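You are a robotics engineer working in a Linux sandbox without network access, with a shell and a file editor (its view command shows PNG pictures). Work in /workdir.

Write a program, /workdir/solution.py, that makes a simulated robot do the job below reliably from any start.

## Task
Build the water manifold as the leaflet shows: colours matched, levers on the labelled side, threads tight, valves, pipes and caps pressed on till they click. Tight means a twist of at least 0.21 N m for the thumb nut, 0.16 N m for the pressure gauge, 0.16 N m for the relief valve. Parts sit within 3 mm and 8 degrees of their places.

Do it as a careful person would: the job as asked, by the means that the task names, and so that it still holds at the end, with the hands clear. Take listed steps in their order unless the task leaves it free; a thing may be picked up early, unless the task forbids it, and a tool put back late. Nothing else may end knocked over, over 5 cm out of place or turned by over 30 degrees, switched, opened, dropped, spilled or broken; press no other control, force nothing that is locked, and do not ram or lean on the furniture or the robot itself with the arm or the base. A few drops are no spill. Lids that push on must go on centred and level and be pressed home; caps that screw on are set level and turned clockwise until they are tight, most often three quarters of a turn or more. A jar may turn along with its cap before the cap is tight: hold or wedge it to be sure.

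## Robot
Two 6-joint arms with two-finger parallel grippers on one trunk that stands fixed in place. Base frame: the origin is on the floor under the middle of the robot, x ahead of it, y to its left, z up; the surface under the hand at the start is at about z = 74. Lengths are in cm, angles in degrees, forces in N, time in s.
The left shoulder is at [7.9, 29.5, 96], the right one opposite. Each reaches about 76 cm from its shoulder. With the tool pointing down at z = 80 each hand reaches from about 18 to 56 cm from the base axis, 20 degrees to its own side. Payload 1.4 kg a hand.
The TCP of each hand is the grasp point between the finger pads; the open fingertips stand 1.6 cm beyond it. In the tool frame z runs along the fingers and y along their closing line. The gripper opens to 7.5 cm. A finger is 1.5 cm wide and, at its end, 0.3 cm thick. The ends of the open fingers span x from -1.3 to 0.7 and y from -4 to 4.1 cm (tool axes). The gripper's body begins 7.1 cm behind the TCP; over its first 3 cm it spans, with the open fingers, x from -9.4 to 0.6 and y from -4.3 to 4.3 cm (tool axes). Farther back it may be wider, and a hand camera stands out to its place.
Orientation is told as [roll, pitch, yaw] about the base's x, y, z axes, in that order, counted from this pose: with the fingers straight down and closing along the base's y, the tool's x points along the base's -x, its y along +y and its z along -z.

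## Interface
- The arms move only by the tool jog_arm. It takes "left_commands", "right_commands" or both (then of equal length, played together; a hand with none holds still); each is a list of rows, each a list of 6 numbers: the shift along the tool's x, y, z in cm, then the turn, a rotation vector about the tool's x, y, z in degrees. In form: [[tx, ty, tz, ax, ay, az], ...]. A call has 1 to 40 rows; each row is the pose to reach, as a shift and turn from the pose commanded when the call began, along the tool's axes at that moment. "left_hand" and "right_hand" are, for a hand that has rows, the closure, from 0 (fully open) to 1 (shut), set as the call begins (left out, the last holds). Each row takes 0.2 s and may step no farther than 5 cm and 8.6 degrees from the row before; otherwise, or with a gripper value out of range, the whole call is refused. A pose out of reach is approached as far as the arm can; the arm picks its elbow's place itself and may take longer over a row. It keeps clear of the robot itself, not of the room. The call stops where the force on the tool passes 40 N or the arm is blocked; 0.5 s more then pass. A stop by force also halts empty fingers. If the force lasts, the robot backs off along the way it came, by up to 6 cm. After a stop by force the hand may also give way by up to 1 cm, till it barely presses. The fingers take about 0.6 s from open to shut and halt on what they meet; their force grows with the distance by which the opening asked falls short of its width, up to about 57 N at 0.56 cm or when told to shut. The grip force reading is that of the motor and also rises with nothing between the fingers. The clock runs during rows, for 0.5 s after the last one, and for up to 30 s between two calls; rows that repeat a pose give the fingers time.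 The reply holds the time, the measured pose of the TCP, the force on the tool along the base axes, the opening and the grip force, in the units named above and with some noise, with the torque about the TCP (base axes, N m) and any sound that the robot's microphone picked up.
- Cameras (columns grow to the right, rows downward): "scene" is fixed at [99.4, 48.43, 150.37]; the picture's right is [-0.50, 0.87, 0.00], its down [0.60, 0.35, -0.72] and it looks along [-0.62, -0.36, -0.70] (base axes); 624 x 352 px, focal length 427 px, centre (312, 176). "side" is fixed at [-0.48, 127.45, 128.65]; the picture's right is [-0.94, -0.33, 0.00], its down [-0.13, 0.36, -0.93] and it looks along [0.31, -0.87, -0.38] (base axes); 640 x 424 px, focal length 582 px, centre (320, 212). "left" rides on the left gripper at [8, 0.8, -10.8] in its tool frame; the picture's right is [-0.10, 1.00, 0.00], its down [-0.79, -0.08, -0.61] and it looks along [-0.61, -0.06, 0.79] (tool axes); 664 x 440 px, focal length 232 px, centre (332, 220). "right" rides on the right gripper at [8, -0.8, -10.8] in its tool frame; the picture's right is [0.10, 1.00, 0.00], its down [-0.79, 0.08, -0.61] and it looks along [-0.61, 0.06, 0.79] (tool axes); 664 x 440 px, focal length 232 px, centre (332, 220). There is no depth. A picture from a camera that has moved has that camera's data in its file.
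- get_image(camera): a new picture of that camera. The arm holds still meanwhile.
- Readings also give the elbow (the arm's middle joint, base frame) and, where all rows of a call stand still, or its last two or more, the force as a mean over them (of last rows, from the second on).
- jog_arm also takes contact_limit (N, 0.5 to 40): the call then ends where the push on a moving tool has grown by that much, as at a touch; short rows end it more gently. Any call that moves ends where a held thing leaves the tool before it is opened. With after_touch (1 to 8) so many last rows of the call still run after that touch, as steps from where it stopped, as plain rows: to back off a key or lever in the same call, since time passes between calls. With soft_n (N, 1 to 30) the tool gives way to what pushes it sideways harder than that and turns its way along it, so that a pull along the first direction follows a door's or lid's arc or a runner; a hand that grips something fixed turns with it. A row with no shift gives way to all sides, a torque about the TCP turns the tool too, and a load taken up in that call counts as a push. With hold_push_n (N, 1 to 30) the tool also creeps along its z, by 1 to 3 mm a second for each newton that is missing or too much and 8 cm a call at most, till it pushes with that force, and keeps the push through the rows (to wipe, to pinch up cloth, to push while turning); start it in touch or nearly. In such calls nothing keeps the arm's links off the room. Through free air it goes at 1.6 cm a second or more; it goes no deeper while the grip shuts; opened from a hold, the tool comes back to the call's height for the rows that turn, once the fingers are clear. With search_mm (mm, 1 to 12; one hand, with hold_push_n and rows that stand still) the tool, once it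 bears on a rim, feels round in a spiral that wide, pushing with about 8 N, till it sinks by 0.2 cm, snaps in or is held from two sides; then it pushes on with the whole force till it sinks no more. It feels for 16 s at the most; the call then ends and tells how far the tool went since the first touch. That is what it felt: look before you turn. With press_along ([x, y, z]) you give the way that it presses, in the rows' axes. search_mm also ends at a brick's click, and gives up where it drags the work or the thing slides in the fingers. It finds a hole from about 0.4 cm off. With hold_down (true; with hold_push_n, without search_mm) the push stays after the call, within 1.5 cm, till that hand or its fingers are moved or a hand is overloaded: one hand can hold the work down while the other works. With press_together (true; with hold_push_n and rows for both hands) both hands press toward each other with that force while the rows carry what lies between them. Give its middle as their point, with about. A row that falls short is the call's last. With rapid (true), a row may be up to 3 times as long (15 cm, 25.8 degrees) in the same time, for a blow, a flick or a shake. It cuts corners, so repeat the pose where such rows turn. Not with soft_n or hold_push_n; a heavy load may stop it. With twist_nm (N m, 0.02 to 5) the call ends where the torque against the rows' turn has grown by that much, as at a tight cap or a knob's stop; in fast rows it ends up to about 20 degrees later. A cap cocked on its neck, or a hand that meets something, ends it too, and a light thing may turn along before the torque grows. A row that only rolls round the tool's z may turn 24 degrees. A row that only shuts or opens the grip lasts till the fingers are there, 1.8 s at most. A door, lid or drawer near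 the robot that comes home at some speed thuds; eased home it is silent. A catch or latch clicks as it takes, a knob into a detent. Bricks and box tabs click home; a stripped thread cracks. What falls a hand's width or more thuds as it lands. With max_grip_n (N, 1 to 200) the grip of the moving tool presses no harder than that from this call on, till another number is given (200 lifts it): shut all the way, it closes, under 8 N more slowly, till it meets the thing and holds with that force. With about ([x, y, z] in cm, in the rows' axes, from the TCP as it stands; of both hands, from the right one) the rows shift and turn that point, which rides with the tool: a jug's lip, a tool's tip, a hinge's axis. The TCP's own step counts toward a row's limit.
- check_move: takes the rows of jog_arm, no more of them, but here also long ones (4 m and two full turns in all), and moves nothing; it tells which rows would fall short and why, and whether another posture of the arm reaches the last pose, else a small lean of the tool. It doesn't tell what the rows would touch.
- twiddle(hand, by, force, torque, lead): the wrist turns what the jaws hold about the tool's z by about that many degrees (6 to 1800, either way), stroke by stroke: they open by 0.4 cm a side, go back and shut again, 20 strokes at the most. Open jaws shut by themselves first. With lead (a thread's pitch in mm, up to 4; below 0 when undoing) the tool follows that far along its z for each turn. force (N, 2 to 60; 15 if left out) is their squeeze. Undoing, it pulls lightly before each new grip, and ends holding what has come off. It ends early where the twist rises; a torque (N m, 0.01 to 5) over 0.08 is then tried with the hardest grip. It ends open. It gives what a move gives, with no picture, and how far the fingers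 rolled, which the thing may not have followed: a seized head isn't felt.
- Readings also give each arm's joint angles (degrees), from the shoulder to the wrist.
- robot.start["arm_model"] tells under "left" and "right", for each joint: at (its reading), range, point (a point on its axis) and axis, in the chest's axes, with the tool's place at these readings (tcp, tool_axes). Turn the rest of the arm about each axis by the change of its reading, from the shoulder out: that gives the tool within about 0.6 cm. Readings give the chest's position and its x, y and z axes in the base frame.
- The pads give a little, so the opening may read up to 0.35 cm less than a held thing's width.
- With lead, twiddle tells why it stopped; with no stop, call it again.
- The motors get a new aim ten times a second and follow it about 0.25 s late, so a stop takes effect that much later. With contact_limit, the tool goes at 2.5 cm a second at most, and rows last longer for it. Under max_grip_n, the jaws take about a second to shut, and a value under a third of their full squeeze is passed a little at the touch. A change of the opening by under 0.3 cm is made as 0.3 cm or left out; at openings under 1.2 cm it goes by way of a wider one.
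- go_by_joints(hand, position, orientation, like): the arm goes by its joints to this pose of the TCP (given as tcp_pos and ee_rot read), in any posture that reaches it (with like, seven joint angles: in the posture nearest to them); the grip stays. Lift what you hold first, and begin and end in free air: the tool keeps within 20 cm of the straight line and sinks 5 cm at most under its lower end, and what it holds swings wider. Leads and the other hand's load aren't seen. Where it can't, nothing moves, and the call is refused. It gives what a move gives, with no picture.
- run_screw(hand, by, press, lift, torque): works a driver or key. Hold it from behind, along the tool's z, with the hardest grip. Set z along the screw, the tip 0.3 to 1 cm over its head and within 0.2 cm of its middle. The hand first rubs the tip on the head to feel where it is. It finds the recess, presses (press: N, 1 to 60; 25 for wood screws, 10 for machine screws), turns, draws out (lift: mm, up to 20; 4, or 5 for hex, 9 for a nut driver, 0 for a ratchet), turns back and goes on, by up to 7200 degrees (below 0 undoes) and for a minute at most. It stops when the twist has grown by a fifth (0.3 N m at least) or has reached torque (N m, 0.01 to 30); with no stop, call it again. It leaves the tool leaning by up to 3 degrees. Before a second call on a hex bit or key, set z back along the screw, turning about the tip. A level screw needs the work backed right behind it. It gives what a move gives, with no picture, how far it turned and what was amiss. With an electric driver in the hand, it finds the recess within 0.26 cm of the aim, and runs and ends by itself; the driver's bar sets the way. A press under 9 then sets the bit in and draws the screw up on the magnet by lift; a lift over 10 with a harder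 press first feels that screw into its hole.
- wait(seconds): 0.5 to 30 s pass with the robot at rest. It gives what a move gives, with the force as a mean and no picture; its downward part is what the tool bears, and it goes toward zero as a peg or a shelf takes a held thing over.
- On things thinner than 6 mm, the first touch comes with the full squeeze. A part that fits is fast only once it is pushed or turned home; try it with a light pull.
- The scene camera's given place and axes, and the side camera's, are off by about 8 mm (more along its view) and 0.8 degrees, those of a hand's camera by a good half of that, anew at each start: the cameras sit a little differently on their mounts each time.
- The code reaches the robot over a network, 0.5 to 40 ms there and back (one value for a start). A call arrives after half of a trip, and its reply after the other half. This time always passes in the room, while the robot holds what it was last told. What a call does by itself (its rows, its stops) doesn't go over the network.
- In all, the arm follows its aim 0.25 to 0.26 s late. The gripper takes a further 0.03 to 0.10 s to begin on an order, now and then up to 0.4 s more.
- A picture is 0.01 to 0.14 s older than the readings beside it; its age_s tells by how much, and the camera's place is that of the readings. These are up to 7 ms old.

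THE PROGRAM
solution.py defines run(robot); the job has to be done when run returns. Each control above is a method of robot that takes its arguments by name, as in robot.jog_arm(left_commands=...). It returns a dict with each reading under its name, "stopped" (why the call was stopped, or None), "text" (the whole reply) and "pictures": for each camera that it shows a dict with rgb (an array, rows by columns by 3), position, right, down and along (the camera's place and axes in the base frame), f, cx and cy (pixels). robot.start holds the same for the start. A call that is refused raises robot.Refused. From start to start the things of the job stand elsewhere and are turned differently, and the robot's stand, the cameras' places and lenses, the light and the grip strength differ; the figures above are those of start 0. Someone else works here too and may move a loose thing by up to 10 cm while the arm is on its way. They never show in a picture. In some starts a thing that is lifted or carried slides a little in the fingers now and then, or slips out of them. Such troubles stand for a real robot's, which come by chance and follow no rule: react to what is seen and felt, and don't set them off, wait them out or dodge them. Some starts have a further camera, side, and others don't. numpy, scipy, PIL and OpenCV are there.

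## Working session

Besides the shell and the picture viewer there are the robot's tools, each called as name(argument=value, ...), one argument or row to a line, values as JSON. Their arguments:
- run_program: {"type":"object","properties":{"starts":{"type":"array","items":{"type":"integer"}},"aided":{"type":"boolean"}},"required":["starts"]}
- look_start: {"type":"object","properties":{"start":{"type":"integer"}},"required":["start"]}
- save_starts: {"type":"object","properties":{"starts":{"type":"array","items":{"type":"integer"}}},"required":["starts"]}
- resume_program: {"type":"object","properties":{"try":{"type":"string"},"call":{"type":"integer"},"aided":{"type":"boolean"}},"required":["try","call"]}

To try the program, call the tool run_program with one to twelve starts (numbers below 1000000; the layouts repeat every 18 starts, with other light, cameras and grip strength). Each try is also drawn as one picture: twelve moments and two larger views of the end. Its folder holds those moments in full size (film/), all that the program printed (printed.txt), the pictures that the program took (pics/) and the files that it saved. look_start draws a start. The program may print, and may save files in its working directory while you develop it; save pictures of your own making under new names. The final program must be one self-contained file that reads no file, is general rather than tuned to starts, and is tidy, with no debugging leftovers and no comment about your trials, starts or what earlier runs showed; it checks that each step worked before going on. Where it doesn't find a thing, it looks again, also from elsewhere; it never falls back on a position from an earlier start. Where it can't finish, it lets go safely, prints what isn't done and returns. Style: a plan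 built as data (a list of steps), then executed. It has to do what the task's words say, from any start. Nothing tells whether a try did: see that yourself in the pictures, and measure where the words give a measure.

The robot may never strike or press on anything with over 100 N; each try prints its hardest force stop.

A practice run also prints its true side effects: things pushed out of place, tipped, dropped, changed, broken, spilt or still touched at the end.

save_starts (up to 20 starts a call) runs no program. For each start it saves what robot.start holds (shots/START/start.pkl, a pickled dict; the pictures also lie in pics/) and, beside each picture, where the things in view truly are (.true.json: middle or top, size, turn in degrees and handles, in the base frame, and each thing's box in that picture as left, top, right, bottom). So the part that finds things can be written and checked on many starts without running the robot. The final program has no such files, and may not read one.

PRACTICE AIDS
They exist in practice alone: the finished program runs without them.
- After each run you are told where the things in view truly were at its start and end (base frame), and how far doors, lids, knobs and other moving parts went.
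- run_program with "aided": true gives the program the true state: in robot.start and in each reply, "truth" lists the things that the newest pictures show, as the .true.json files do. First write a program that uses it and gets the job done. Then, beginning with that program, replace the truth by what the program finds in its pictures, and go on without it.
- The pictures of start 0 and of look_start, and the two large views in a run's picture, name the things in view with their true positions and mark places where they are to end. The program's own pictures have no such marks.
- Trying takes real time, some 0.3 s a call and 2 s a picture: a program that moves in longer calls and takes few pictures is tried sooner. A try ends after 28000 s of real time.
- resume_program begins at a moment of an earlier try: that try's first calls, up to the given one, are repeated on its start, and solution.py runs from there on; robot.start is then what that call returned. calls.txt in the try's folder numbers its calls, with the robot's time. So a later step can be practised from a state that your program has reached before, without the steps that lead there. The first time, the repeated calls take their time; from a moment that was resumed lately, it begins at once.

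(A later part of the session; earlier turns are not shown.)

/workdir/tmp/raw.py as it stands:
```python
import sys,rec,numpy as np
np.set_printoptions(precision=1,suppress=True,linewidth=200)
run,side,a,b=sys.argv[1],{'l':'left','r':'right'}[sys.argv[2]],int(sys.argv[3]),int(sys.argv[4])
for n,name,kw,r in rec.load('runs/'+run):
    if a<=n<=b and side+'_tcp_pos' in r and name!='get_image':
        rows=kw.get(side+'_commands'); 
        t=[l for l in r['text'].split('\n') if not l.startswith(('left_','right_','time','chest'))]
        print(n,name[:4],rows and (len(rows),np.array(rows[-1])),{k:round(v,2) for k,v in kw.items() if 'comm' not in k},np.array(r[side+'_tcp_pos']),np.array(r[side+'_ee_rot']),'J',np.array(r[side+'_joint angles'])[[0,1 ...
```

```bash
cd /workdir && sed -n 262,277p runs/031_start78/dbg.txt | cut -c1-200; sed -n 311,319p runs/031_start78/dbg.txt | cut -c1-200; ./py tmp/raw.py 031_start78 r 583 592 | cut -c1-220;  ./py tmp/raw.py 031_start78 r 683 690 | cut -c1-220; ls runs/031_start78/z_05* runs/031_start78/z_06*
```

```text
[559]     stroke 1000 [-1.16 -0.68  2.65 -0.31 -0.04 -0.03] [-0.35  0.56  0.06] 4.48 F[ 1.  0. -0.] None 
[561]    !! left stopped in row 22 (left hand): the torque grew by the amount asked; the commanded pose is now the measured one  [ 0.8 -0.7 -0.3]
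[561]     stroke 1089 [-1.72 -1.05 -0.   -0.16 -0.17 -0.  ] [-0.15  0.16 -0.19] 4.48 F[ 1. -1. -0.] 39 
[570]     tighten [0.21 0.24 0.18 0.24 0.18 0.37 0.57] friction 0.09 [-0.46 -0.45  4.8   0.17 -0.05  0.04] 
[575]   inspect [119, 119, 23] 165 [ 0.88 -0.46  0.   -0.   -0.02 -0.  ] mount 261 348 
[575] checkpoint == relief valve sim 1012.5
[575]  carry relief valve [ 45.8  -24.97  75.74] 0.11 r w5.58 8>8 stop[32. -3.]
[579]   track relief valve 0.8 0.76 78 [ 0.01 -0.    2.56 -0.08  0.3  -0.03]
[579]   rivals [0.81] [0.81 0.07]
[584]   track relief valve 0.71 0.75 164 [ 0.   -0.01  0.66  0.02 -0.01 -0.02]
[589]   held up [ 1.9 -1.  20.7] [-0.67 -0.14 -2.91]
[590]   down [-1.55  0.72  0.36 -0.24 -0.18 -1.56] open 6.08 F[0. 0. 2.]
[590] TROUBLE relief valve the fingers do not get down to the relief valve 
[592] checkpoint == relief valve sim 1034.7
[592]   plan failed: start [0 0] goal [134 103] stops 152 checked 95
[592] TROUBLE relief valve no hand can get at the relief valve 
[674]  carry relief valve [ 45.57 -24.6   75.8 ] 0.11 r w5.58 26>-8 stop[32. -3.]
[677]   track relief valve 0.9 0.8 75 [-0.01 -0.01 -0.31 -0.15  0.04 -0.1 ]
[677]   rivals [0.9] [ 0.9  -0.19]
[682]   held up [ 0.  -3.5 13.7] [-0.42 -0.79 -2.78]
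[685]   track relief valve 0.84 0.53 97 [-0.    0.01  0.97 -0.04  0.08 -0.06]
[688]   held up [-4.6 -4.5 17.5] [-0.2  -0.33 -1.44]
[689]   down [-8.74  0.1   2.93 -0.33 -0.91 -4.97] open 6.38 F[ 4. -2.  1.]
[689] TROUBLE relief valve the fingers do not get down to the relief valve 
[691] checkpoint == relief valve sim 1161.5
583 wait None {'seconds': 0.5} [ 46.6 -24.8  79.6] [  8.6   4.3 -51.3] J [-1. 42. 91. 43. 81. 51.] F [-2. -0. -0.] 6.09 
585 jog_ (4, array([-0.2, -0.4,  2.7,  0. ,  0. , -0. ])) {} [ 46.9 -24.9  78.3] [  8.8   4.1 -51.3] J [-1. 44. 91. 40. 81. 51.] F [-2.  0.  6.] 6.09 right joints allow a turn about the tool's z of: [60.0, -170.0]
586 jog_ (1, array([ 0. , -0.2,  0.8,  0.2,  0. , -0.2])) {} [ 46.9 -24.8  78.2] [  8.8   4.2 -51.2] J [-1. 44. 91. 40. 81. 51.] F [ 2. -1. 12.] 6.09 right joints allow a turn about the tool's z of: [60.0, -170.0]
587 jog_ (1, array([ 0. , -0.3,  0.8,  0.2, -0. , -0.2])) {} [ 46.9 -24.8  78.1] [  9.    4.3 -51.2] J [-1. 44. 91. 40. 81. 51.] F [ 1. -3. 15.] 6.09 right joints allow a turn about the tool's z of: [60.0, -170.0]
588 jog_ (1, array([-0. , -0.3,  0.7,  0.3, -0.1, -0.1])) {} [ 46.9 -24.9  78.1] [  9.5   4.8 -51.3] J [-2. 44. 92. 40. 80. 51.] F [ 2. -2. 16.] 6.09 right joints allow a turn about the tool's z of: [60.0, -170.0]
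589 jog_ (1, array([-0. , -0.3,  0.7,  0.5, -0.3, -0.2])) {} [ 46.9 -24.9  78. ] [  9.8   4.5 -51.2] J [-2. 44. 92. 39. 80. 50.] F [ 2. -1. 21.] 6.09 right joints allow a turn about the tool's z of: [60.0, -170.0]
590 jog_ (4, array([-0.1,  1.4, -4.3, -2.5,  0.4,  0.6])) {} [ 46.9 -24.8  78.5] [ 10.    4.9 -51.3] J [-2. 44. 92. 40. 80. 50.] F [0. 0. 2.] 6.09 right joints allow a turn about the tool's z of: [60.0, -170.0]
591 jog_ (2, array([ 0.1,  0.1, -0.4, -0.2,  0.4,  0.2])) {'right_hand': 0.05} [ 46.9 -24.8  78.5] [ 10.1   4.8 -51.3] J [-2. 44. 92. 40. 80. 51.] F [ 0. -0. -0.] 7.1 right joints allow a turn about the tool's z of: [60.
592 jog_ (6, array([ 0.4,  0.9, -4.9, -0. , -0. , -0. ])) {} [ 46.7 -24.8  83. ] [  9.7   5.2 -51.3] J [-2. 39. 89. 48. 80. 51.] F [ 1.  0. -1.] 7.1 right joints allow a turn about the tool's z of: [60.0, -170.0]
683 jog_ (4, array([ 2.5,  1.8, -4.4, -6. ,  4.5, -0.7])) {} [ 46.7 -24.7  81.9] [ 11.2  26.7 -49.1] J [-7. 56. 68. 68. 64. 42.] F [ 2. -1.  1.] 6.4 right joints allow a turn about the tool's z of: [70.0, -160.0]
684 wait None {'seconds': 0.5} [ 46.7 -24.7  81.9] [ 11.2  26.7 -49.1] J [-7. 56. 68. 68. 64. 42.] F [ 2. -2.  1.] 6.4 
686 jog_ (8, array([-2.7, -1.5,  4.4,  0. ,  0. ,  0. ])) {} [ 46.9 -24.7  81.1] [ 15.5  29.8 -48. ] J [-8. 58. 69. 66. 59. 40.] F [-2. -3. 14.] 6.4 right joints allow a turn about the tool's z of: [70.0, -160.0]
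687 jog_ (1, array([-0.4, -0.3,  0.6,  1.8, -1.5, -0.3])) {} [ 46.9 -24.7  81. ] [ 15.3  29.8 -48. ] J [-8. 58. 69. 66. 59. 40.] F [-6. -3. 16.] 6.4 right joints allow a turn about the tool's z of: [70.0, -160.0]
688 jog_ (1, array([-0.4, -0.3,  0.7,  1.8, -1.6, -0.3])) {} [ 46.9 -24.6  81. ] [ 14.8  29.7 -48. ] J [-8. 59. 68. 67. 60. 40.] F [-5. -4. 18.] 6.4 right joints allow a turn about the tool's z of: [70.0, -160.0]
689 jog_ (5, array([ 3.1,  1.8, -5.5, -7.2,  7.2,  0.5])) {} [ 46.8 -24.6  81.6] [ 15.2  30.6 -48.1] J [-8. 58. 68. 68. 59. 40.] F [ 4. -2.  1.] 6.4 right joints allow a turn about the tool's z of: [70.0, -160.0]
690 jog_ (2, array([ 0.4,  0. , -0.4, -0.5,  0.8,  0.3])) {'right_hand': 0.01} [ 46.6 -24.6  81.5] [ 15.2  30.8 -48.2] J [-8. 58. 69. 68. 59. 40.] F [-2. -0. -1.] 7.38 right joints allow a turn about the tool's z of: [70
runs/031_start78/z_0503.png
runs/031_start78/z_0506.png
runs/031_start78/z_0528.png
runs/031_start78/z_0575.png
runs/031_start78/z_0579.png
runs/031_start78/z_0677.png
```

```bash
cd /workdir && cat src/50_motion.py
```

```text
# ---------------------------------------------------------------- moving and looking with one arm

CLEAR = 1.3


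class Arm:
    """One arm with its hand camera. Poses are true ones unless they are called told."""

    def __init__(self, robot, side, scene):
        self.robot, self.side, self.sign, self.scene = robot, side, 1 if side == "left" else -1, scene
        self.chain = Chain(robot.start["arm_model"][side], np.array(robot.start["chest position"]))
        self.calibration = Calibration(self.chain)
        self.joints, self.slack, self.held, self.hold, self.held_width = None, 0.0, None, np.eye(4), 0.0
        self.take(robot.wait(seconds=1))
        self.command = self.told
        picture = robot.get_image(camera=side)["pictures"][side]
        self.told_lens = inverse(self.told) @ self.told_camera(picture)
        self.lens = self.told_lens
        self.palette = None

    @staticmethod
    def told_camera(picture):
        axes = np.c_[picture["right"], picture["down"], picture["along"]]
        return pose(picture["position"], turn(rotvec_of(axes)))

    def take(self, reply):
        def reading(name):
            return np.array(reply[f"{self.side}_{name}"], float)
        rotation = Rotation.from_euler("xyz", reading("ee_rot"), degrees=True).as_matrix()
        self.told = pose(reading("tcp_pos"), rotation @ TOOL_DOWN)
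        joints, rough = self.chain.backward(self.told), reading("joint angles")[Chain.JOINTS] * DEG
        if not abs(joints - rough).max() < DEG:
            joints = rough
        if self.joints is not None:
            self.slack = float(np.clip(self.slack - joints[0] + self.joints[0], -Calibration.PLAY, Calibration.PLAY))
        self.joints, self.width = joints, float(reading("width"))
        self.force, self.moment = reading("ft_force"), reading("moment")
        if self.held and any(sound in reply["text"] for sound in ("snap", "click")):
            self.held.clicked = True
        log_force(self, reading("ft_force"), reply)
        return reply

    @property
    def tool(self):
        return self.calibration.camera(self.joints, self.slack, self.told, self.told_lens) @ inverse(self.lens)

    @property
    def load(self):
        """The pose of the held part."""
        return self.tool @ self.hold

    @property
    def lead(self):
        """How far the command lies below the tool; the soft arm pushes the harder the more that is."""
        return self.told[2, 3] - self.command[2, 3]

    @property
    def link_to_tool(self):
        return self.calibration.mount_error(self.told_lens) @ inverse(self.lens)

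    def tool_at(self, joints):
        return self.calibration.arm_error(joints) @ self.chain.forward(joints)[0] @ self.link_to_tool

    def solve(self, tool):
        """The joints that put the tool at a true pose, or at each of many; NaN where it is out of reach."""
        link = tool @ inverse(self.link_to_tool)
        joints = self.chain.backward(inverse(self.calibration.arm_error(self.joints)) @ link)
        for _ in range(3):
            joints = self.chain.backward(inverse(self.calibration.arm_error(joints)) @ link)
        return joints

    def margin(self, tool):
        return self.chain.margin(self.solve(tool))

    def reach(self, tool):
        joints = self.solve(tool)
        if self.chain.margin(joints) < 0:
            raise Trouble(f"the {self.side} arm cannot reach {tool[:3, 3].round(1)}")
        return joints

    def balls_at(self, joints, width):
        """Balls that cover the hand, the wrist and the forearm."""
        points = self.chain.forward(joints)[2].reshape(-1, 6, 3)
        limb = np.vstack([points[:, 4], *[points[:, 3] * (1 - s) + points[:, 2] * s for s in (0, 0.25, 0.5)]])
        return np.vstack([placed(self.tool_at(joints), hand_balls(width)),
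                          placed(self.calibration.foot, balls(limb, 6.0))])

    def own_gap(self, joints, width):
        """How far the hand stays from where the robot would stop it for its own body's sake."""
        return OWN_BODY.gap(placed(self.chain.forward(joints)[0], hand_balls(width)))

    def gap_at(self, joints, obstacles, width=None):
        width = self.width if width is None else width
        spheres = self.balls_at(joints, width)
        if self.held:
            spheres = np.vstack([spheres, placed(self.tool_at(joints) @ self.hold, balls(self.held.kind.skin, 0))])
        return min(obstacles.gap(spheres), 2 * self.own_gap(joints, width))

    def play(self, poses, width=None, **options):
        """Runs through told poses, one a row. Gives the last reply."""
        for first in range(0, len(poses), 40):
            batch = poses[first:first + 40]
            steps = [inverse(self.command) @ told for told in batch]
            rows = [[*map(float, step[:3, 3]), *map(float, rotvec_of(step[:3, :3]) / DEG)] for step in steps]
            if width is not None:
                options[f"{self.side}_hand"] = float(np.clip(1 - width / OPEN, 0, 1))
            try:
                reply = self.take(self.robot.jog_arm(**{f"{self.side}_commands": rows}, **options))
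            except self.robot.Refused as refusal:
                raise Trouble(f"a move of the {self.side} arm was refused: {refusal}") from None
            end = self.told if reply["stopped"] else batch[-1]
            if not reply["stopped"] and (short := re.search(r"\(row (\d+).*short by ([\d.]+)", reply["text"])):
                before, goal = [self.command, *batch][int(short[1]) - 1:][:2]
                step = twist_between(before, goal)
                end = nudged(before, step * max(1 - float(short[2]) / (size(step[3:]) + 1e-6), 0))
                reply["stopped"] = "a row fell short"
            if "leant on" in reply["text"] and not reply["stopped"]:
                reply["stopped"] = "it leant on something"
            self.command = pose(end[:3, 3], turn(rotvec_of(end[:3, :3])))
            if reply["stopped"]:
                break
        return reply

    def relax(self, width=None):
        """Takes off whatever push the arm exerts."""
        self.play([*self.path(self.told, 2.0), self.told], width)

    def sweep(self, start, goal, stride, twist):
        """Joint angles from one posture to another, in steps no longer than these."""
        count = int(abs(goal - start).max() / twist) + 1
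        while True:
            joints = np.linspace(start, goal, count + 1)
            tools = self.chain.forward(joints)[0]
            turns = np.linalg.norm(rotvec_of(tools[1:, :3, :3] @ tools[:-1, :3, :3].swapaxes(1, 2)), axis=1)
            worst = max(turns.max() / twist, np.linalg.norm(np.diff(tools[:, :3, 3], axis=0), axis=1).max() / stride)
            if worst <= 1:
                return joints[1:]
            count = int(count * worst) + 1

    def route(self, goal, width):
        """Postures that lead to a posture through free air, high over the table where that can be done."""
        known, wary, start = self.scene.obstacles(self.held), self.scene.obstacles(self.held, wary=True), self.joints
        need = min(CLEAR, self.gap_at(start, known, width) - 0.1, self.gap_at(goal, known, width) - 0.1)

        def free(a, b, obstacles=known):
            return self.gap_at(self.sweep(a, b, 1.5, 6 * DEG), obstacles, width) >= need

        def escapes(end):
            tool = self.tool_at(end)
            inwards = unit((self.chain.points[0] - tool[:3, 3]) * [1, 1, 0])
            lifts = [Z * up + inwards * back for up in (3, 6, 9, 13, 18) for back in (0, 3, 8)]
            raised = [joints for joints in self.solve(shifted(tool, lifts)) if self.chain.margin(joints) > 0]
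            return [end] + [joints for joints in raised if free(end, joints)]

        if free(start, goal, known if size((self.tool_at(goal) - self.tool)[:2, 3]) < 5 else wary):
            return [goal]
        ends, high = [escapes(start), escapes(goal)], np.array([0, 105, 60, 90]) * DEG
        for obstacles in (wary, known):
            clear = [[joints for joints in each if self.gap_at(joints, obstacles, width) >= need] for each in ends]
            pairs = sorted(itertools.product(*clear), key=lambda pair: size(pair[0] - start) + size(pair[1] - goal))
            ways = pairs[::1 + len(pairs) // 20] + [[a, np.r_[a[0], high, a[5]], np.r_[b[0], high, b[5]], b]
                                                    for a, b in pairs[::-1 - len(pairs) // 8]]
            for way in ways:
                if all(free(a, b, obstacles) for a, b in zip(way, way[1:])):
                    return [*way, goal]
        raise Trouble(f"the {self.side} arm finds no free way")

    def travel(self, tool, width=None):
        """Goes to a pose through free air."""
        if not abs(self.chain.backward(self.command) - self.joints).max() < 10 * DEG:
            self.relax()
        way = [self.chain.backward(self.command)]
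        way += self.route(self.reach(tool), self.width if width is None else max(width, self.width))
        joints = np.vstack([[*self.sweep(a, b, 3.0, 7.5 * DEG), b] for a, b in zip(way, way[1:]) if size(a - b) > 0])
        self.check(self.play(self.chain.forward(joints)[0], width))

    def path(self, goal, step):
        twist = twist_between(self.command, goal)
        count = int(max(size(twist[3:]) / step, size(twist[:3]) / (6 * DEG))) + 1
        return nudged(self.command, twist * np.linspace(0, 1, count + 1)[1:, None])

    def line(self, tool, step=2.0, width=None, **options):
        """Goes straight to a pose."""
        return self.play(self.path(self.chain.forward(self.reach(tool))[0], step), width, **options)

    def shift(self, by, step=2.0, width=None, **options):
        return self.play(self.path(shifted(self.command, by), step), width, **options)

    @property
    def emptied(self):
        """Whether the part that should be held is gone from between the fingers."""
        return self.held is not None and self.width < 0.6 * self.held_width

    def check(self, reply):
        if self.emptied:
            raise Trouble(f"the {self.held.kind.name} slipped out of the {self.side} hand")
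        if reply["stopped"]:
            raise Trouble(f"the {self.side} arm was stopped: {reply['stopped']}")

    def settle(self, tool, within=0.06, height=0.15, rounds=14):
        """Nudges the soft arm till it rests at a pose, but does not lean on what may hold it up."""
        lead = self.command - self.told
        for _ in range(rounds):
            if size((self.command - self.told - lead)[:3, 3]) > 2.5 or self.force[2] > 17:
                log('  held up', self.force, (self.command - self.told - lead)[:3, 3])
                return self.relax()
            miss = twist_between(self.tool, tool)
            if size(miss[3:5]) < within and abs(miss[5]) < height and size(miss[:3]) < 0.8 * DEG:
                return
            miss[3:] *= min(1.0, 1.0 / (size(miss[3:]) + 1e-9))
            miss[:3] *= min(0.6, 3 * DEG / (size(miss[:3]) + 1e-9))
            self.check(self.play([nudged(self.command, 0.8 * miss)]))

    def look(self):
        self.take(self.robot.wait(seconds=0.5))
        picture = self.robot.get_image(camera=self.side)["pictures"][self.side]
        told = (self.joints, self.slack, self.told_camera(picture) @ inverse(self.told_lens), self.told_lens)
        hand = [(solids, inverse(self.lens) @ frame) for solids, frame in hand_bodies(self.width)]
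        camera = self.calibration.camera(*told)
        if self.palette is None:
            self.palette = Palette(wood_colour([Shot(picture, camera, None, hand)]))
        return Shot(picture, camera, self.palette, hand, told)

    def aimed(self, target, distance, yaw, pitch, roll=0.0, drop=-25 * DEG):
        """Tool poses from which the camera shows a point some angle below the picture's middle."""
        cameras = tool_pose((0, 0, 0), yaw, pitch, roll) @ self.lens
        rays = turned(cameras, [0, math.sin(drop), math.cos(drop)])
        cameras[..., :3, 3] = target - rays * np.asarray(distance)[..., None]
        return cameras @ inverse(self.lens), rays

    def first_free(self, tools, costs):
        """The cheapest of some poses that is in reach and clear of everything."""
        joints, obstacles = self.solve(tools), self.scene.obstacles(self.held)
        order = np.argsort(costs + 0.1 * np.linalg.norm(joints - self.joints, axis=1))
        for k in order[self.chain.margin(joints)[order] > 4 * DEG][:600]:
            if self.gap_at(joints[k], obstacles) >= 1.5:
                return tools[k]
        raise Trouble(f"the {self.side} arm finds no place to look from")

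    def look_at(self, target, distance, along=-Z):
        """Takes a picture of a point from about this far and in about this direction."""
        yaw, pitch, roll, far = combinations(np.arange(-135, 136, 15) * DEG, np.arange(-45, 21, 10) * DEG,
                                             np.arange(-30, 31, 15) * DEG, distance * np.array([0.85, 1, 1.2, 1.5]))
        tools, rays = self.aimed(target, far, yaw, pitch, roll)
        hidden = np.isfinite(cast([(TRUNK, self.scene.trunk)], target + 2 * Z, -rays)[0])
        costs = angle_between(rays, along) + abs(far / distance - 1) + 0.3 * abs(roll) + 5 * hidden
        self.travel(self.first_free(tools, costs))
        return self.look()
```

```bash
cd /workdir && cat tmp/p4.py | head -60; cat tmp/q1.py; cat tmp/gap.py; cat show.py
```

```text
from lab import *
import lab,glob,collections
def first(run):
    cks=sorted(int(f.split('_')[-1][:-4]) for f in glob.glob(run+'/ck_*.pkl')); return load(f'{run}/ck_{cks[0]}.pkl')[1]
def why(job,p):
    sc=job.scene; kind=p.kind
    print(kind.name,'rel',apply(inverse(sc.plate),p.centre),'zrow',p.frame[2,:3], 'rests',[r[2,:3] for r in kind.rests])
    things={'table':[],'trunk':[(TRUNK,sc.trunk)],'leaflet':sc.leaflet,**{f'tray{k}':[(TRAY,f)] for k,f in sc.trays.items()},**{f'pegs{k}':[(PEGS[k],f)] for k,f in sc.trays.items()},**{q.kind.name:[q.body] for q in sc.parts if q is not p}}
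    things={k:Obstacles(v) for k,v in things.items()}; C=collections.Counter()
    for arm in job.arms:
        for g in grasps_of(kind):
            tools=stances(kind,p.frame)@g.frame; c=reach_costs(arm,tools,[0,5])
            for t in tools[np.isfinite(c)]:
                r={k:round(room(arm,t,min(g.span+.8,OPEN),o,5.),2) for k,o in things.items()}
                C[(arm.side,g.width,tuple(k for k,v in r.items() if v<.08) if max(r.values())>0 else 'all')]+=1
    print('  ',dict(C))
if __name__=='__main__':
  lab._LOG[0]=sys.stdout
  for k in STOCK:
    C=collections.defaultdict(list)
    for g in grasps_of(k): C[g.width].append(round(np.degrees(np.arccos(-g.frame[2,2].clip(-1,1)))*np.sign(g.frame[2,0])))
    if 'red' in k.name or 'valve' not in k.name and 'pipe' not in k.name or k is RELIEF: print(k.name,{w:(len(v),sorted(set(map(int,v)))) for w,v in C.items()})
  for run in ['026_start37','026_start39']:
    job=first('runs/'+run)
    for p in job.scene.parts:
        if p.frame[2,2]<.9 and ('valve' in p.kind.name or 'pipe' in p.kind.name): why(job,p)
import sys; sys.path.insert(0,'tmp')
from p4 import *
lab._LOG[0]=sys.stdout
for run,n,name in [('030_start55',1914,'red pipe')]:
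  n,job=load(f'runs/{run}/ck_{n}.pkl')
  for p in job.scene.parts:
    if not p.mounted and name in p.kind.name and p.frame[2,2]<.9: print(p.kind.name,p.centre,p.frame[:3,2],p.unsure); why(job,p)
  print(job.scene.plate[:3,3],job.scene.trunk[:3,3])
from lab import *
import lab,rec,glob
def at(run,n):
    cks=sorted(int(f.split('_')[-1][:-4]) for f in glob.glob(run+'/ck_*.pkl')); return load(f'{run}/ck_{max(c for c in cks if c<=n)}.pkl')[1]
def nearest(arm,sc,skip=(),top=3):
    """closest (gap, thing, ball in tool axes)"""
    B=hand_balls(arm.width); W=placed(arm.tool,B); out=[]
    things=[('trunk',TRUNK,sc.trunk),('plate',PLATE+STUDS,sc.plate),*[('leaflet',*b) for b in sc.leaflet],*[('tray',TRAY+PEGS[k],f) for k,f in sc.trays.items()],*[(p.kind.name,*p.body) for p in sc.parts if p not in skip]]
    for name,solids,F in things:
        for i,s in enumerate(solids):
            d=s.distance(apply(inverse(F),W[:,:3]))-W[:,3]; k=d.argmin(); out.append((round(float(d[k]),2),f'{name}{i}',B[k,:3].round(1).tolist()))
    k=(W[:,2]-W[:,3]).argmin(); out.append((round(float(W[k,2]-W[k,3]-TABLE),2),'table',B[k,:3].round(1).tolist()))
    return sorted(out)[:top]
def show_gaps(run,side,ns,skip=None):
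    run='runs/'+run; job=at(run,ns[0]); arm=job.arms[side=='r']; L={x[0]:x for x in rec.load(run)}; lab._LOG[0]=open('/dev/null','w'); arm.held=None
    for n in ns:
        r=L[n][3]
        if arm.side+'_tcp_pos' not in r: continue
        arm.take(r); sk=[p for p in job.scene.parts if skip and skip in p.kind.name and size(p.centre-arm.tool[:3,3])<4]
        print(n,arm.tool[:3,3],'lean',lean(arm.tool),'yaw',round(heading(arm.tool@pose(rotation=TOOL_DOWN))/DEG),'w',arm.width,nearest(arm,job.scene,sk),r[arm.side+'_ft_force'],r[arm.side+'_moment'],(r['stopped'] or '')[:50])
    return job,L
"""draw model outlines on shots"""
from sol import *
import dev
def draw(shot,bodies,scale=1,colour=(255,0,255),names=None):
    im=cv2.resize(shot.rgb,None,fx=scale,fy=scale,interpolation=cv2.INTER_CUBIC)
    for k,(solids,F) in enumerate(bodies):
        c=apply(F,solids[0].centre)
        if (c-shot.origin)@shot.camera[:3,2]<2: continue
        for s in solids:
            h=cv2.convexHull((shot.project(apply(F,s.corners))*scale*8-4).astype(np.int32))
            cv2.polylines(im,[h],True,colour,1,cv2.LINE_AA,3)
        if names: 
            u,v=shot.project(c)*scale
            if abs(u)<5000 and abs(v)<5000: cv2.putText(im,names[k],(int(u)+8,int(v)-8),0,.4,(0,255,255),1,cv2.LINE_AA)
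    return im
def zoom(shot,bodies,p,half=4,out=330,colour=(255,0,255)):
    im,pj=dev.crop(shot.camera,shot.rgb,p,half,out,shot.focal)
    for solids,F in bodies:
        for s in solids:
            P=apply(F,s.corners)
            if ((P-shot.origin)@unit(p-shot.origin)).min()<2: continue
            h=cv2.convexHull((pj(P)*8).astype(np.int32)); cv2.polylines(im,[h],True,colour,1,cv2.LINE_AA,3)
    return im
```

View /workdir/runs/031_start78/z_0579.png

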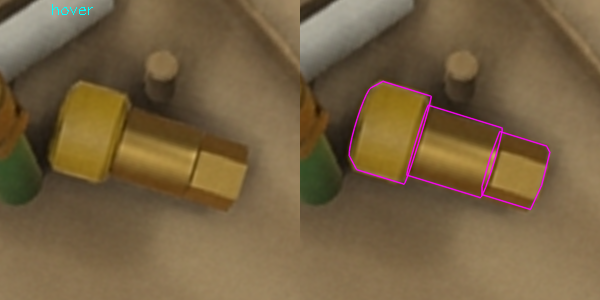

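```bash
cd /workdir && grep -n "TROUBLE" runs/031_start86/dbg.txt | head -4; N=$(grep -n "TROUBLE" runs/031_start86/dbg.txt | head -1 | cut -d: -f1); sed -n "$((N-22)),$((N+32))p" runs/031_start86/dbg.txt | cut -c1-190; ls runs/031_start86/z_* | tail -22 | xargs -n1 basename | tr '\n' ' '
```

```text
411:[834] TROUBLE valve 1 the blue lever valve slipped out of the left hand 
418:[853] TROUBLE valve 1 the blue lever valve is not where it was 
425:[870] TROUBLE valve 1 the blue lever valve is not where it was 
432:[884] TROUBLE valve 1 the blue lever valve is not where it was 
[782]   screw from -50 to 100 opening 4.35 height 0.51
[783]     stroke 100 [-0.26  0.87  0.7  -0.19 -0.56  0.03] [0.21 0.07 0.06] 2.65 F[-1. -3. -1.] None 
[785]     stroke 250 [ 0.09  0.77  0.29 -0.09 -0.63  0.37] [ 1.02 -0.62  0.05] 2.65 F[-11. -11.  -0.] None 
[787]     stroke 400 [-0.42  0.61  0.41 -0.07 -0.73  0.15] [ 0.71 -0.58  0.01] 2.65 F[-8. -8. -0.] None 
[789]     stroke 550 [-0.37  0.54  0.54 -0.04 -0.74  0.08] [ 0.3  -0.06  0.03] 2.65 F[-4. -6. -1.] None 
[791]     stroke 700 [-0.36  0.54  0.44 -0.08 -0.68  0.08] [ 0.39 -0.01  0.06] 2.65 F[ 3. -2. -1.] None 
[793]     stroke 850 [-0.3   0.6   0.74 -0.09 -0.69 -0.09] [ 0.51 -0.32  0.03] 2.65 F[-4. -7.  0.] None 
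[795]     stroke 1000 [-0.41  0.75  0.59 -0.09 -0.68 -0.03] [ 0.5  -0.39  0.04] 2.65 F[-1. -4.  1.] None 
[797]    !! right stopped in row 22 (right hand): the torque grew by the amount asked; the commanded pose is now the measured one  [-0.3 -0.4 -0.6]
[797]     stroke 1089 [ 0.4   0.38 -0.    0.09 -0.26 -0.07] [-0.01 -0.01 -0.23] 2.65 F[-0. -0. -1.] 39 
[806]     tighten [0.24 0.33 0.3  0.28 0.3  0.36 0.45] friction 0.045 [-0.1   0.05  3.95 -0.13  0.01 -0.27] 
[811]   inspect [89, 91, 33] 113 [-2.18 -0.45  0.   -0.03  0.03  0.11] mount 254 402 
[811] checkpoint == valve 1 sim 1334.5
[815]   labels [[1.0, 0.0, 0.0, 0.0], [0.0, 1.0, 0.0, 0.0], [0.0, 0.0, 1.0, 0.0], [0.0, 0.0, 0.0, 1.0]]
[815]  carry blue lever valve [47.66 47.85 76.96] 1.0 l w2.34 -10>-10
[818]   track blue lever valve 0.6 0.84 97 [ 0.04 -0.03 -1.57  0.03  0.11 -0.06]
[818]   rivals [ 0.8  -0.38 -0.1  -0.39] [ 0.8   0.47 -0.12 -0.47]
[825]   track blue lever valve 0.63 0.81 201 [ 0.02  0.07 -0.41  0.01  0.02  0.07]
[828]   down [ 0.03  0.36  0.04 -0.04 -0.    0.04] open 4.95 F[6. 2. 0.]
[829]   shut 2.32 2.34 [ 0.06  0.17 -0.14  0.01  0.01  0.06]
[833]   held 0 0.0 [ 0.02  0.01 -0.07  0.   -0.   -0.  ] | other 6 [-0.67 39.92 -0.9   1.89  0.02 -1.01] 0.0
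[834]    !! left stopped in row 1 (left hand): the held thing left the tool; the commanded pose is now the measured one  [ 5.6  1.5 -1.1]
[834] TROUBLE valve 1 the blue lever valve slipped out of the left hand 
[836] checkpoint == valve 1 sim 1368.1
[850]   found blue lever valve [47.07 48.34 75.64] -0.0 0.56 0.34
[850] survey 4 missing [] trays {1: array([-0.  , -6.25, 32.5 ]), -1: array([ -0.  ,  -5.  , -32.75])}
[850]  carry blue lever valve [47.07 48.34 75.64] -0.0 l w5.0 -10>-10 stop[31. 12.]
[853]   track blue lever valve 0.44 0.11 17 [-0.   -0.    0.87  1.18 -0.11 -0.08]
[853]   track blue lever valve -0.18 0.11 16 [ 0.01 -0.   -5.21  0.03 -0.28  0.14]
[853] TROUBLE valve 1 the blue lever valve is not where it was 
[853] checkpoint == valve 1 sim 1395.0
[867]   found blue lever valve [47.14 48.   75.51] 0.0 0.66 0.36
[867] survey 4 missing [] trays {1: array([-0.  , -6.25, 32.5 ]), -1: array([ -0.  ,  -5.  , -32.75])}
[867]  carry blue lever valve [47.14 48.   75.57] 0.0 l w3.49 -10>-10 stop[30. 12.]
[870]   track blue lever valve 0.59 0.32 47 [-0.   -0.    7.65  0.59  0.82  0.19]
[870]   track blue lever valve 0.38 0.24 38 [-0.    0.01  7.51  0.25  0.07  0.1 ]
[870] TROUBLE valve 1 the blue lever valve is not where it was 
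[870] checkpoint == valve 1 sim 1420.8
[881]   found blue lever valve [47.31 47.93 75.55] -0.0 0.6 0.32
[881] survey 3 missing [] trays {1: array([-0.  , -6.25, 32.5 ]), -1: array([ -0.  ,  -5.  , -32.75])}
[881]  carry blue lever valve [47.31 47.93 75.58] -0.0 l w3.49 0>0 stop[30. 12.]
[884]   track blue lever valve 0.57 0.34 52 [ 0.    0.   14.03  0.53  0.42 -0.01]
[884]   track blue lever valve 0.42 0.15 24 [-0.   -0.    8.73  0.28  0.04  0.02]
[884] TROUBLE valve 1 the blue lever valve is not where it was 
[884] checkpoint == valve 2 sim 1442.5
[895]   found blue lever valve [47.11 48.4  75.59] -0.0 0.58 0.29
[895] survey 3 missing [] trays {1: array([-0.  , -6.25, 32.5 ]), -1: array([ -0.  ,  -5.  , -32.75])}
[895]  carry red lever valve [41.75 46.94 75.58] -0.0 l w5.0 -38>-38 stop[36. 16.]
[898]   track red lever valve 0.8 0.87 90 [ 0.    0.01 -0.14  0.01 -0.03 -0.06]
[898]   rivals [0.41 0.41 0.41 0.41] [0.4  0.41]
[901]   track red lever valve 0.71 0.83 167 [ 0.02  0.01  0.4   0.02 -0.   -0.03]
[910]   down [ 0.44  0.34  0.44 -0.12  0.18  0.04] open 5.8 F[ 0. -2.  0.]
[911]   shut 4.99 5.0 [ 0.11  0.12 -0.07  0.05 -0.14  0.04]
[915]   held 59 0.61 [-0.05  0.16  0.1  -0.1   0.   -0.01] | other 52 [-0.06  9.63  0.11 -0.12  0.    0.02] 4.99
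[918]   held 57 0.59 [-0.2   0.81  0.03 -0.01  0.   -0.01] | other 50 [ 0.06 10.91 -0.02 -0.4  -0.    0.71] 4.99
z_0870.png z_0884.png z_0898.png z_0931.png z_0963.png z_0981.png z_1009.png z_1012.png z_1035.png z_1074.png z_1077.png z_1106.png z_1134.png z_1159.png z_1163.png z_1177.png z_1191.png z_1205.png z_1222.png z_1236.png z_1250.png z_1264.png 
```

```bash
cd /workdir && cat zs.py; cat lg; cat ed.py; cat build.sh
```

```text
"""./py zs.py run [first [count]] : tile the debug zooms"""
import sys,glob,dev,cv2
fs=sorted(glob.glob(glob.glob('/workdir/runs/'+sys.argv[1]+'*')[0]+'/z_*.png'))
a=int(sys.argv[2]) if len(sys.argv)>2 else 0; n=int(sys.argv[3]) if len(sys.argv)>3 else 6
fs=[f for f in fs if int(f[-8:-4])>=a][:n]; ims=[]
for f in fs:
    im=cv2.imread(f)[:,:,::-1].copy(); cv2.putText(im,f[-8:-4],(3,14),0,.5,(0,255,255),1); ims.append(im)
dev.grid(ims,2)
#!/bin/bash
# lg RUN from to [grep -v pattern]: log lines between two call numbers
awk -v a=$2 -v b=$3 '{n=$1; gsub(/[\[\]]/,"",n); if (n+0>=a && n+0<=b) print}' /workdir/runs/$1/dbg.txt | sed 's/; the commanded pose is now the measured one//; s/real .* sim/sim/; s/  */ /g; s/\[ /[/g' | grep -v "${4:-xxxx}" | cut -c1-${W:-170}
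def sub(f,a,b,n=1):
    import glob
    f=glob.glob('/workdir/src/'+f+'*')[0]; s=open(f).read(); assert a in s,(f,a); open(f,'w').write(s.replace(a,b,n))
def between(f,a,b,new):
    import glob
    f=glob.glob('/workdir/src/'+f+'*')[0]; s=open(f).read(); i=s.index(a); j=s.index(b,i+1) if b else len(s); open(f,'w').write(s[:i]+new+s[j:])
#!/bin/bash
cd /workdir; cat src/*.py > sol.py; python3 -m py_compile sol.py
```

```bash
cd /workdir && ./py zs.py 031_start86 850 3; ls -t tmp/*.png | head -2; grep -n "def grid" -A8 dev.py; cat > tmp/z2.py <<'E'
import sys,cv2,numpy as np
fs=[f'/workdir/runs/{a.split(":")[0]}/z_{int(a.split(":")[1]):04d}.png' for a in sys.argv[1:]]
ims=[cv2.imread(f) for f in fs]
for im,a in zip(ims,sys.argv[1:]): cv2.putText(im,a,(3,290),0,.5,(0,255,255),1)
while len(ims)%2: ims.append(ims[0]*0)
cv2.imwrite('/workdir/tmp/b.png',np.vstack([np.hstack(ims[i:i+2]) for i in range(0,len(ims),2)]))
E
./py tmp/z2.py 031_start86:853 031_start86:870 031_start86:884 031_start86:1163
```

```text
tmp/a.png
tmp/b.png
17:def grid(ims,n,path='/workdir/tmp/a.png'):
18-    ims=list(ims); h=max(i.shape[0] for i in ims); w=max(i.shape[1] for i in ims)
19-    ims=[np.pad(i,((0,h-i.shape[0]),(0,w-i.shape[1]),(0,0))) for i in ims]
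20-    while len(ims)%n: ims.append(ims[0]*0)
21-    cv2.imwrite(path,np.vstack([np.hstack(ims[i:i+n]) for i in range(0,len(ims),n)])[:,:,::-1])
22-def shots(run):
23-    """(call no, camera, picture, last readings) of every picture in a recorded run"""
24-    import rec
25-    out=[];last=None
```

View /workdir/tmp/b.png

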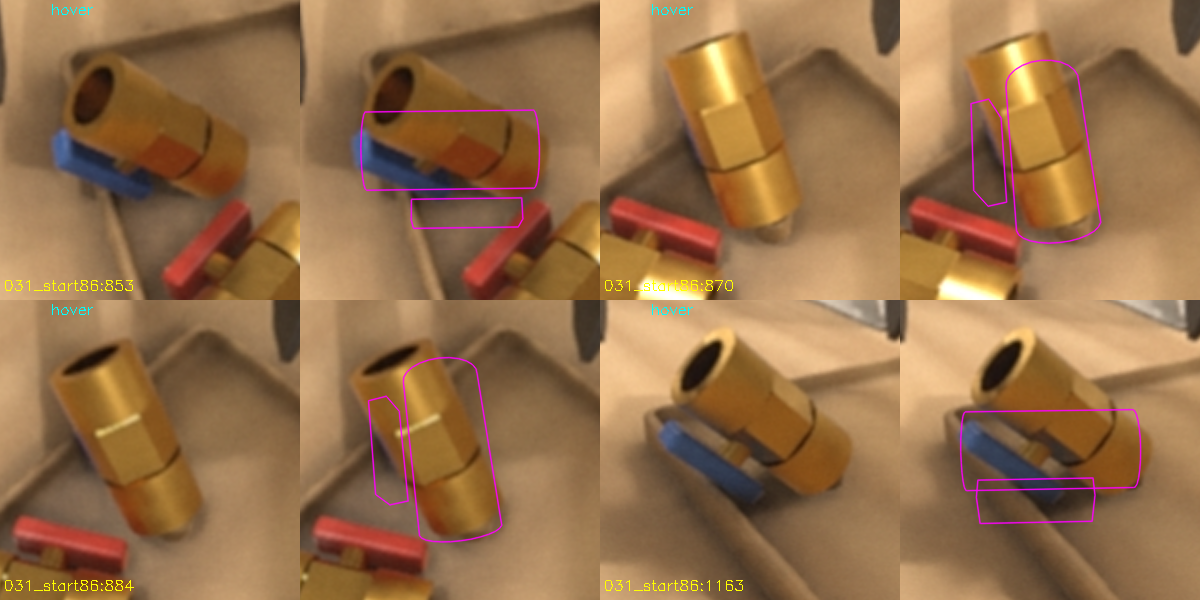

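```bash
cd /workdir && grep -n "TROUBLE\|checkpoint ==" runs/031_start73/dbg.txt | cut -c1-120 | sed -n 7,32p
```

```text
330:[819] checkpoint == relief valve sim 1286.2
337:[831] TROUBLE relief valve the relief valve had to be pushed into the open first 
338:[833] checkpoint == relief valve sim 1306.3
554:[1145] TROUBLE relief valve the relief valve does not find its way in 
562:[1162] checkpoint == relief valve sim 1624.7
659:[1281] TROUBLE relief valve the fingers lost the relief valve 
660:[1284] checkpoint == relief valve sim 1747.9
665:[1290] TROUBLE relief valve the relief valve is not where it was 
666:[1290] checkpoint == relief valve sim 1758.9
676:[1308] TROUBLE relief valve the relief valve is not where it was 
677:[1310] checkpoint == relief valve sim 1789.4
687:[1342] TROUBLE relief valve the relief valve is not where it was 
688:[1344] checkpoint == relief valve sim 1840.0
699:[1380] TROUBLE relief valve the relief valve is not where it was 
700:[1382] checkpoint == relief valve sim 1895.1
919:[1706] checkpoint == valve 1 sim 2323.5
967:[1777] checkpoint == valve 2 sim 2397.7
1044:[1910] checkpoint == valve 3 sim 2539.5
1081:[1965] checkpoint == valve 4 sim 2591.0
1150:[2104] checkpoint == pipe 1 sim 2741.7
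1183:[2152] checkpoint == pipe 2 sim 2791.2
1201:[2184] TROUBLE pipe 2 the red pipe is not where it was 
1202:[2184] checkpoint == pipe 2 sim 2833.3
1271:[2312] checkpoint == pipe 3 sim 2975.5
```

```bash
cd /workdir && W=150 ./lg 031_start73 833 1145 "step\|track\|rivals" | head -90
```

```text
[833] checkpoint == relief valve sim 1306.3
[850] found relief valve [23.95 -32.47 75.74] 0.11 0.9 0.73
[850] survey 5 missing [] trays {1: array([-0. , -8.25, 32. ]), -1: array([-0. , -2.75, -32.75])}
[850] carry relief valve [23.95 -32.47 75.75] 0.11 r w5.58 26>-21 stop[27. 7.]
[863] down [0.13 -0.12 0.07 0.05 0.04 0.01] open 7.5 F[-0. -1. -1.]
[864] shut 5.58 5.58 [0.09 0.09 0.12 -0.03 0.02 -0.05]
[868] held 92 0.79 [0.3 0.13 -0.38 0.09 0.01 0.11] | other 90 [0.04 4.06 -0.23 0.1 0.02 0.15] 5.58
[871] held 87 0.75 [-0.27 -0.11 0.06 -0.02 0. 0.04] | other 83 [-0.33 3.65 0.04 -0.04 0. 0.08] 5.58
[883] sink [0.6 -0.24 0.16 0.04 0.01 0.06] push 0.49 F[-0. -1. 2.] 
[884] sink [0.6 -0.25 0.06 0.02 0.05 0.07] push 0.51 F[1. 0. 3.] 
[887] carry relief valve [26.17 4.79 75.34] 0.11 r w2.75 -44>40 stop[28. -13.]u
[904] down [0.25 -0.02 0.08 0.06 0.03 0.04] open 5.36 F[-1. -1. -2.]
[905] shut 2.69 2.75 [0.22 -0.15 0.17 0.08 0.02 0.03]
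[909] held 30 0.65 [0.04 0.06 -0.05 -0.09 -0. -0.02] | other 22 [0.02 9.89 -0. 0.35 -0. 0.98] 2.69
[912] held 44 0.96 [-0.05 -0.01 0.01 0. -0. 0.01] | other 50 [-0.06 9.76 0.02 0.69 0. 0.56] 2.69
[921] sink [0.02 -0.24 0.19 -0. -0.12 0.24] push 0.49 F[-1. -2. 3.] 
[922] sink [-0.17 -0.15 0.23 -0.03 -0.06 0.25] push 0.51 F[-1. -1. 2.] 
[925] carry relief valve [27.78 -13.24 76.79] 1.0 r w2.75 0>0
[934] down [0.11 -0.09 -0.11 -0. -0.01 0.04] open 5.36 F[-1. -1. -1.]
[935] shut 2.69 2.75 [0.02 -0.04 -0.22 -0.03 -0.03 0.05]
[939] held 60 0.74 [-0.13 0.15 -0.11 -0.1 0.01 -0.05] | other 57 [0.01 0.42 -0.18 -0.16 0.01 0.07] 2.69
[942] held 55 0.69 [-0.37 0.15 -0.06 -0. 0.04 0.02] | other 53 [-0.51 0.09 -0.12 -0.08 0.05 0.12] 2.69
[942] mount 152 220 [-0.11 0.17 0.26 0.24 0.07 0. ]
[946] held 63 0.77 [-0.19 0.41 -0.11 0.03 0.02 0.01] | other 21 [0. -24.91 0.01 -2.04 0. -0.29] 2.69
[946] mount 151 209 [-0.17 0.04 0.27 0.27 0.06 -0.08]
[1005] held 62 0.76 [-0.07 0.04 -0.03 -0.02 0. 0. ] | other 63 [-0.08 0.71 -0.02 0.01 0.01 0.04] 2.69
[1005] mount 145 211 [-0.09 0.11 0.27 0.22 0.09 -0.04]
[1012] held 67 0.82 [-0.06 0.23 -0.01 0.01 0. 0.01] | other 67 [-0.1 0.63 0.05 0.01 0.01 0.05] 2.69
[1012] mount 150 217 [-0.08 0.05 0.24 0.26 0.08 0.03]
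[1082] held 64 0.78 [-0.16 -0.26 0.01 -0.03 0.01 -0.01] | other 64 [-0.14 -0.26 0.09 -0.04 0.01 0.01] 2.69
[1082] mount 146 206 [-0.01 0.11 0.29 0.21 0.1 0.03]
[1085] held 62 0.76 [0.07 -0.17 -0.17 -0.02 -0.01 0.01] | other 19 [-0.01 -25.37 -0.03 -2.1 0. -0.24] 2.69
[1085] mount 156 211 [0.02 0.12 0.36 0.25 0.14 0.02]
[1145] TROUBLE relief valve the relief valve does not find its way in 
```

```bash
cd /workdir && W=130 ./lg 031_start73 946 1004 | awk 'NR<14 || NR%5==0'; W=150 ./lg 031_start73 1162 1290 "track\|rivals" | awk '!/step/ || NR%8==0' | tail -32; ./py tmp/z2.py 031_start73:946 031_start73:1012; ls runs/031_start73/z_1[1-3]* | xargs -n1 basename | tr '\n' ' '
```

```text
[946] held 63 0.77 [-0.19 0.41 -0.11 0.03 0.02 0.01] | other 21 [0. -24.91 0.01 -2.04 0. -0.29] 2.69
[946] mount 151 209 [-0.17 0.04 0.27 0.27 0.06 -0.08]
[949] step [0. 0.] [-0.05 0.18 0.26 0. -0.02 1.8 ] push -0.47 F[0. 1. -0.] 
[950] step [0. 0.] [-0.14 0.22 0.16 0.02 -0.04 1.47] push -0.04 F[-4. -4. -1.] 
[951] step [0. 0.] [-0.05 0.18 0.18 0.02 -0.02 1.41] push 0.25 F[0. 0. 2.] 
[952] step [0. 0.] [-0.05 0.18 0.22 0.01 -0.03 1.39] push 0.53 F[2. 2. 4.] 
[953] step [0. 0.] [-0.05 0.18 0.15 0.01 -0.03 1.37] push 0.68 F[0. 1. 5.] 
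[954] step [0. 0.] [-0.05 0.18 0.15 0.01 -0.03 1.37] push 0.7 F[0. 1. 4.] 
[955] step [0. 0.] [-0.05 0.18 0.15 0.01 -0.03 1.37] push 0.7 F[0. 2. 3.] 
[956] step [0. 0.] [-0.05 0.18 0.15 0.01 -0.03 1.37] push 0.7 F[1. 1. 3.] 
[957] step [-0.04 -0.02] [-0.05 0.18 0.13 0.01 -0.03 1.37] push 0.7 F[2. 2. 5.] 
[958] step [0.02 -0.06] [-0.05 0.18 0.13 0.01 -0.03 1.37] push 0.7 F[2. 0. 5.] 
[959] step [0.08 -0.01] [-0.05 0.18 0.17 0.01 -0.03 1.37] push 0.7 F[1. 0. 5.] 
[961] step [-0.01 0.11] [-0.05 0.17 0.14 -0.01 0.02 1.34] push 0.65 F[-1. -1. 4.] 
[966] step [0.03 -0.15] [0.03 -0.1 0.12 -0.03 -0. 1.36] push 0.69 F[3. 3. 4.] 
[971] step [0.07 0.17] [-0.14 0.22 0.14 0.05 -0.03 1.37] push 0.75 F[1. 0. 4.] 
[976] step [-0.21 -0.03] [-0.25 0.03 0.07 -0.01 0.14 1.35] push 0.7 F[4. 2. 7.] 
[981] step [0.1 -0.22] [0.88 -0.4 0.34 -0.08 -0.06 1.36] push 0.69 F[3. 3. 5.] 
[986] step [0.22 0.14] [-0.3 1.35 0.1 0.01 -0.25 1.35] push 0.73 F[-0. 0. 4.] 
[991] step [-0.15 0.24] [-0.16 -0.01 0.04 0.25 0.34 1.36] push 0.72 F[3. 1. 6.] 
[996] step [-0.28 -0.13] [0.57 -0.96 0.12 -0.23 -0.01 1.35] push 0.68 F[4. 3. 6.] 
[1001] step [0.07 -0.31] [1.3 -0.5 0.14 -0.2 -0.4 1.32] push 0.7 F[-2. 0. 4.] 
[1162] carry relief valve [25.86 -8.84 76.79] 1.0 r w2.75 0>0
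[1171] down [-0.17 0.06 -0.01 -0.06 0.02 0.05] open 5.36 F[0. 0. 1.]
[1172] shut 2.69 2.75 [-0. -0.04 0.08 -0.02 0.06 0.07]
[1176] held 64 0.77 [-0.23 0.25 -0.15 -0.08 0.03 -0.05] | other 62 [-0.33 1.53 -0.13 -0. 0.04 -0.03] 2.69
[1179] held 37 0.45 [-0.03 0.23 -0.13 0.01 -0. -0. ] | other 32 [-0.01 -4.55 -0.07 -0.52 -0. 0.27] 2.69
[1179] mount 307 463 [0.25 0.03 0.27 0.11 0.05 0.33]
[1183] held 39 0.48 [0.03 -0.14 -0.07 -0.02 -0. 0.01] | other 31 [0.13 -4.55 -0.07 -0.71 -0.01 0.65] 2.69
[1183] mount 315 461 [0.34 -0.09 0.25 0.2 0.07 0.33]
[1192] step [0. 0.] [0.18 -0.14 0. 0. -0.03 0.95] push 0.67 F[1. 1. 5.] 
[1200] step [-0.13 0.01] [0.11 -0.07 -0.23 -0.02 0.06 0.94] push 0.7 F[-2. -2. 6.] 
[1208] step [0.07 0.17] [0.53 -0.15 -0.21 0.18 0.08 0.93] push 0.7 F[-6. -3. 4.] 
[1216] step [-0.06 -0.22] [1. -0.92 -0.2 -0.14 -0.04 0.95] push 0.7 F[5. 3. 7.] 
[1224] step [0.17 0.21] [-0.67 2. -0.46 -0.03 -0.21 0.96] push 0.69 F[-0. -2. 4.] 
[1232] step [-0.3 -0.04] [-0.51 -0.68 -0.43 0.04 0.3 0.97] push 0.71 F[4. 2. 6.] 
[1242] held 33 0.41 [-0.13 -0.04 -0.09 -0.01 0.01 0. ] | other 34 [0.06 -4.75 0.01 -0.63 -0.01 0.44] 2.69
[1242] mount 308 458 [0.36 0.07 0.31 0.14 0.09 0.32]
[1246] held 36 0.44 [-0.01 -0.26 -0.09 -0.02 -0. 0. ] | other 33 [0.09 -4.74 0.05 -0.63 -0.01 0.46] 2.69
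[1246] mount 317 467 [0.38 -0.01 0.35 0.15 0.12 0.35]
[1256] step [0. 0.] [0.19 -0.42 0.09 0.03 0.05 0.95] push 0.25 F[3. 2. 4.] 
[1264] step [-0.01 0.11] [0.54 -0.78 0.06 0.06 0. 0.92] push 0.71 F[2. 1. 5.] 
[1272] step [0.17 0.04] [0.98 -1.09 0.08 0.04 -0.09 0.93] push 0.71 F[4. 2. 3.] 
[1275] sink [0.53 -0.56 0.06 -0.07 -0.12 0.9 ] push 0.81 F[-1. -2. 5.] 
[1277] held 32 0.39 [-0.05 0.04 -0.1 0. 0. 0. ] | other 32 [0.04 -4.88 -0.02 -0.45 -0.01 0.12] 2.69
[1277] is in? [0.63 -0.45 0.21 -0.1 -0.09 0.9 ]
[1278] screw from -50 to 100 opening 4.39 height 0.9
[1279] stroke 100 [0.6 0.25 0.69 -0.19 0.55 0.13] [-0.07 0.03 0.04] 2.69 F[4. 3. 1.] None 
[1281] TROUBLE relief valve the fingers lost the relief valve 
[1284] checkpoint == relief valve sim 1747.9
[1284] carry relief valve [37.13 -10.34 83.84] 1.0 r w2.75 -1>0
[1290] plate 145 0.94 [0.04 0.18 0.37 0.18 0.16 -0.09]
[1290] TROUBLE relief valve the relief valve is not where it was 
[1290] checkpoint == relief valve sim 1758.9
z_1165.png z_1179.png z_1183.png z_1242.png z_1246.png z_1277.png z_1287.png z_1304.png z_1337.png z_1374.png 
```

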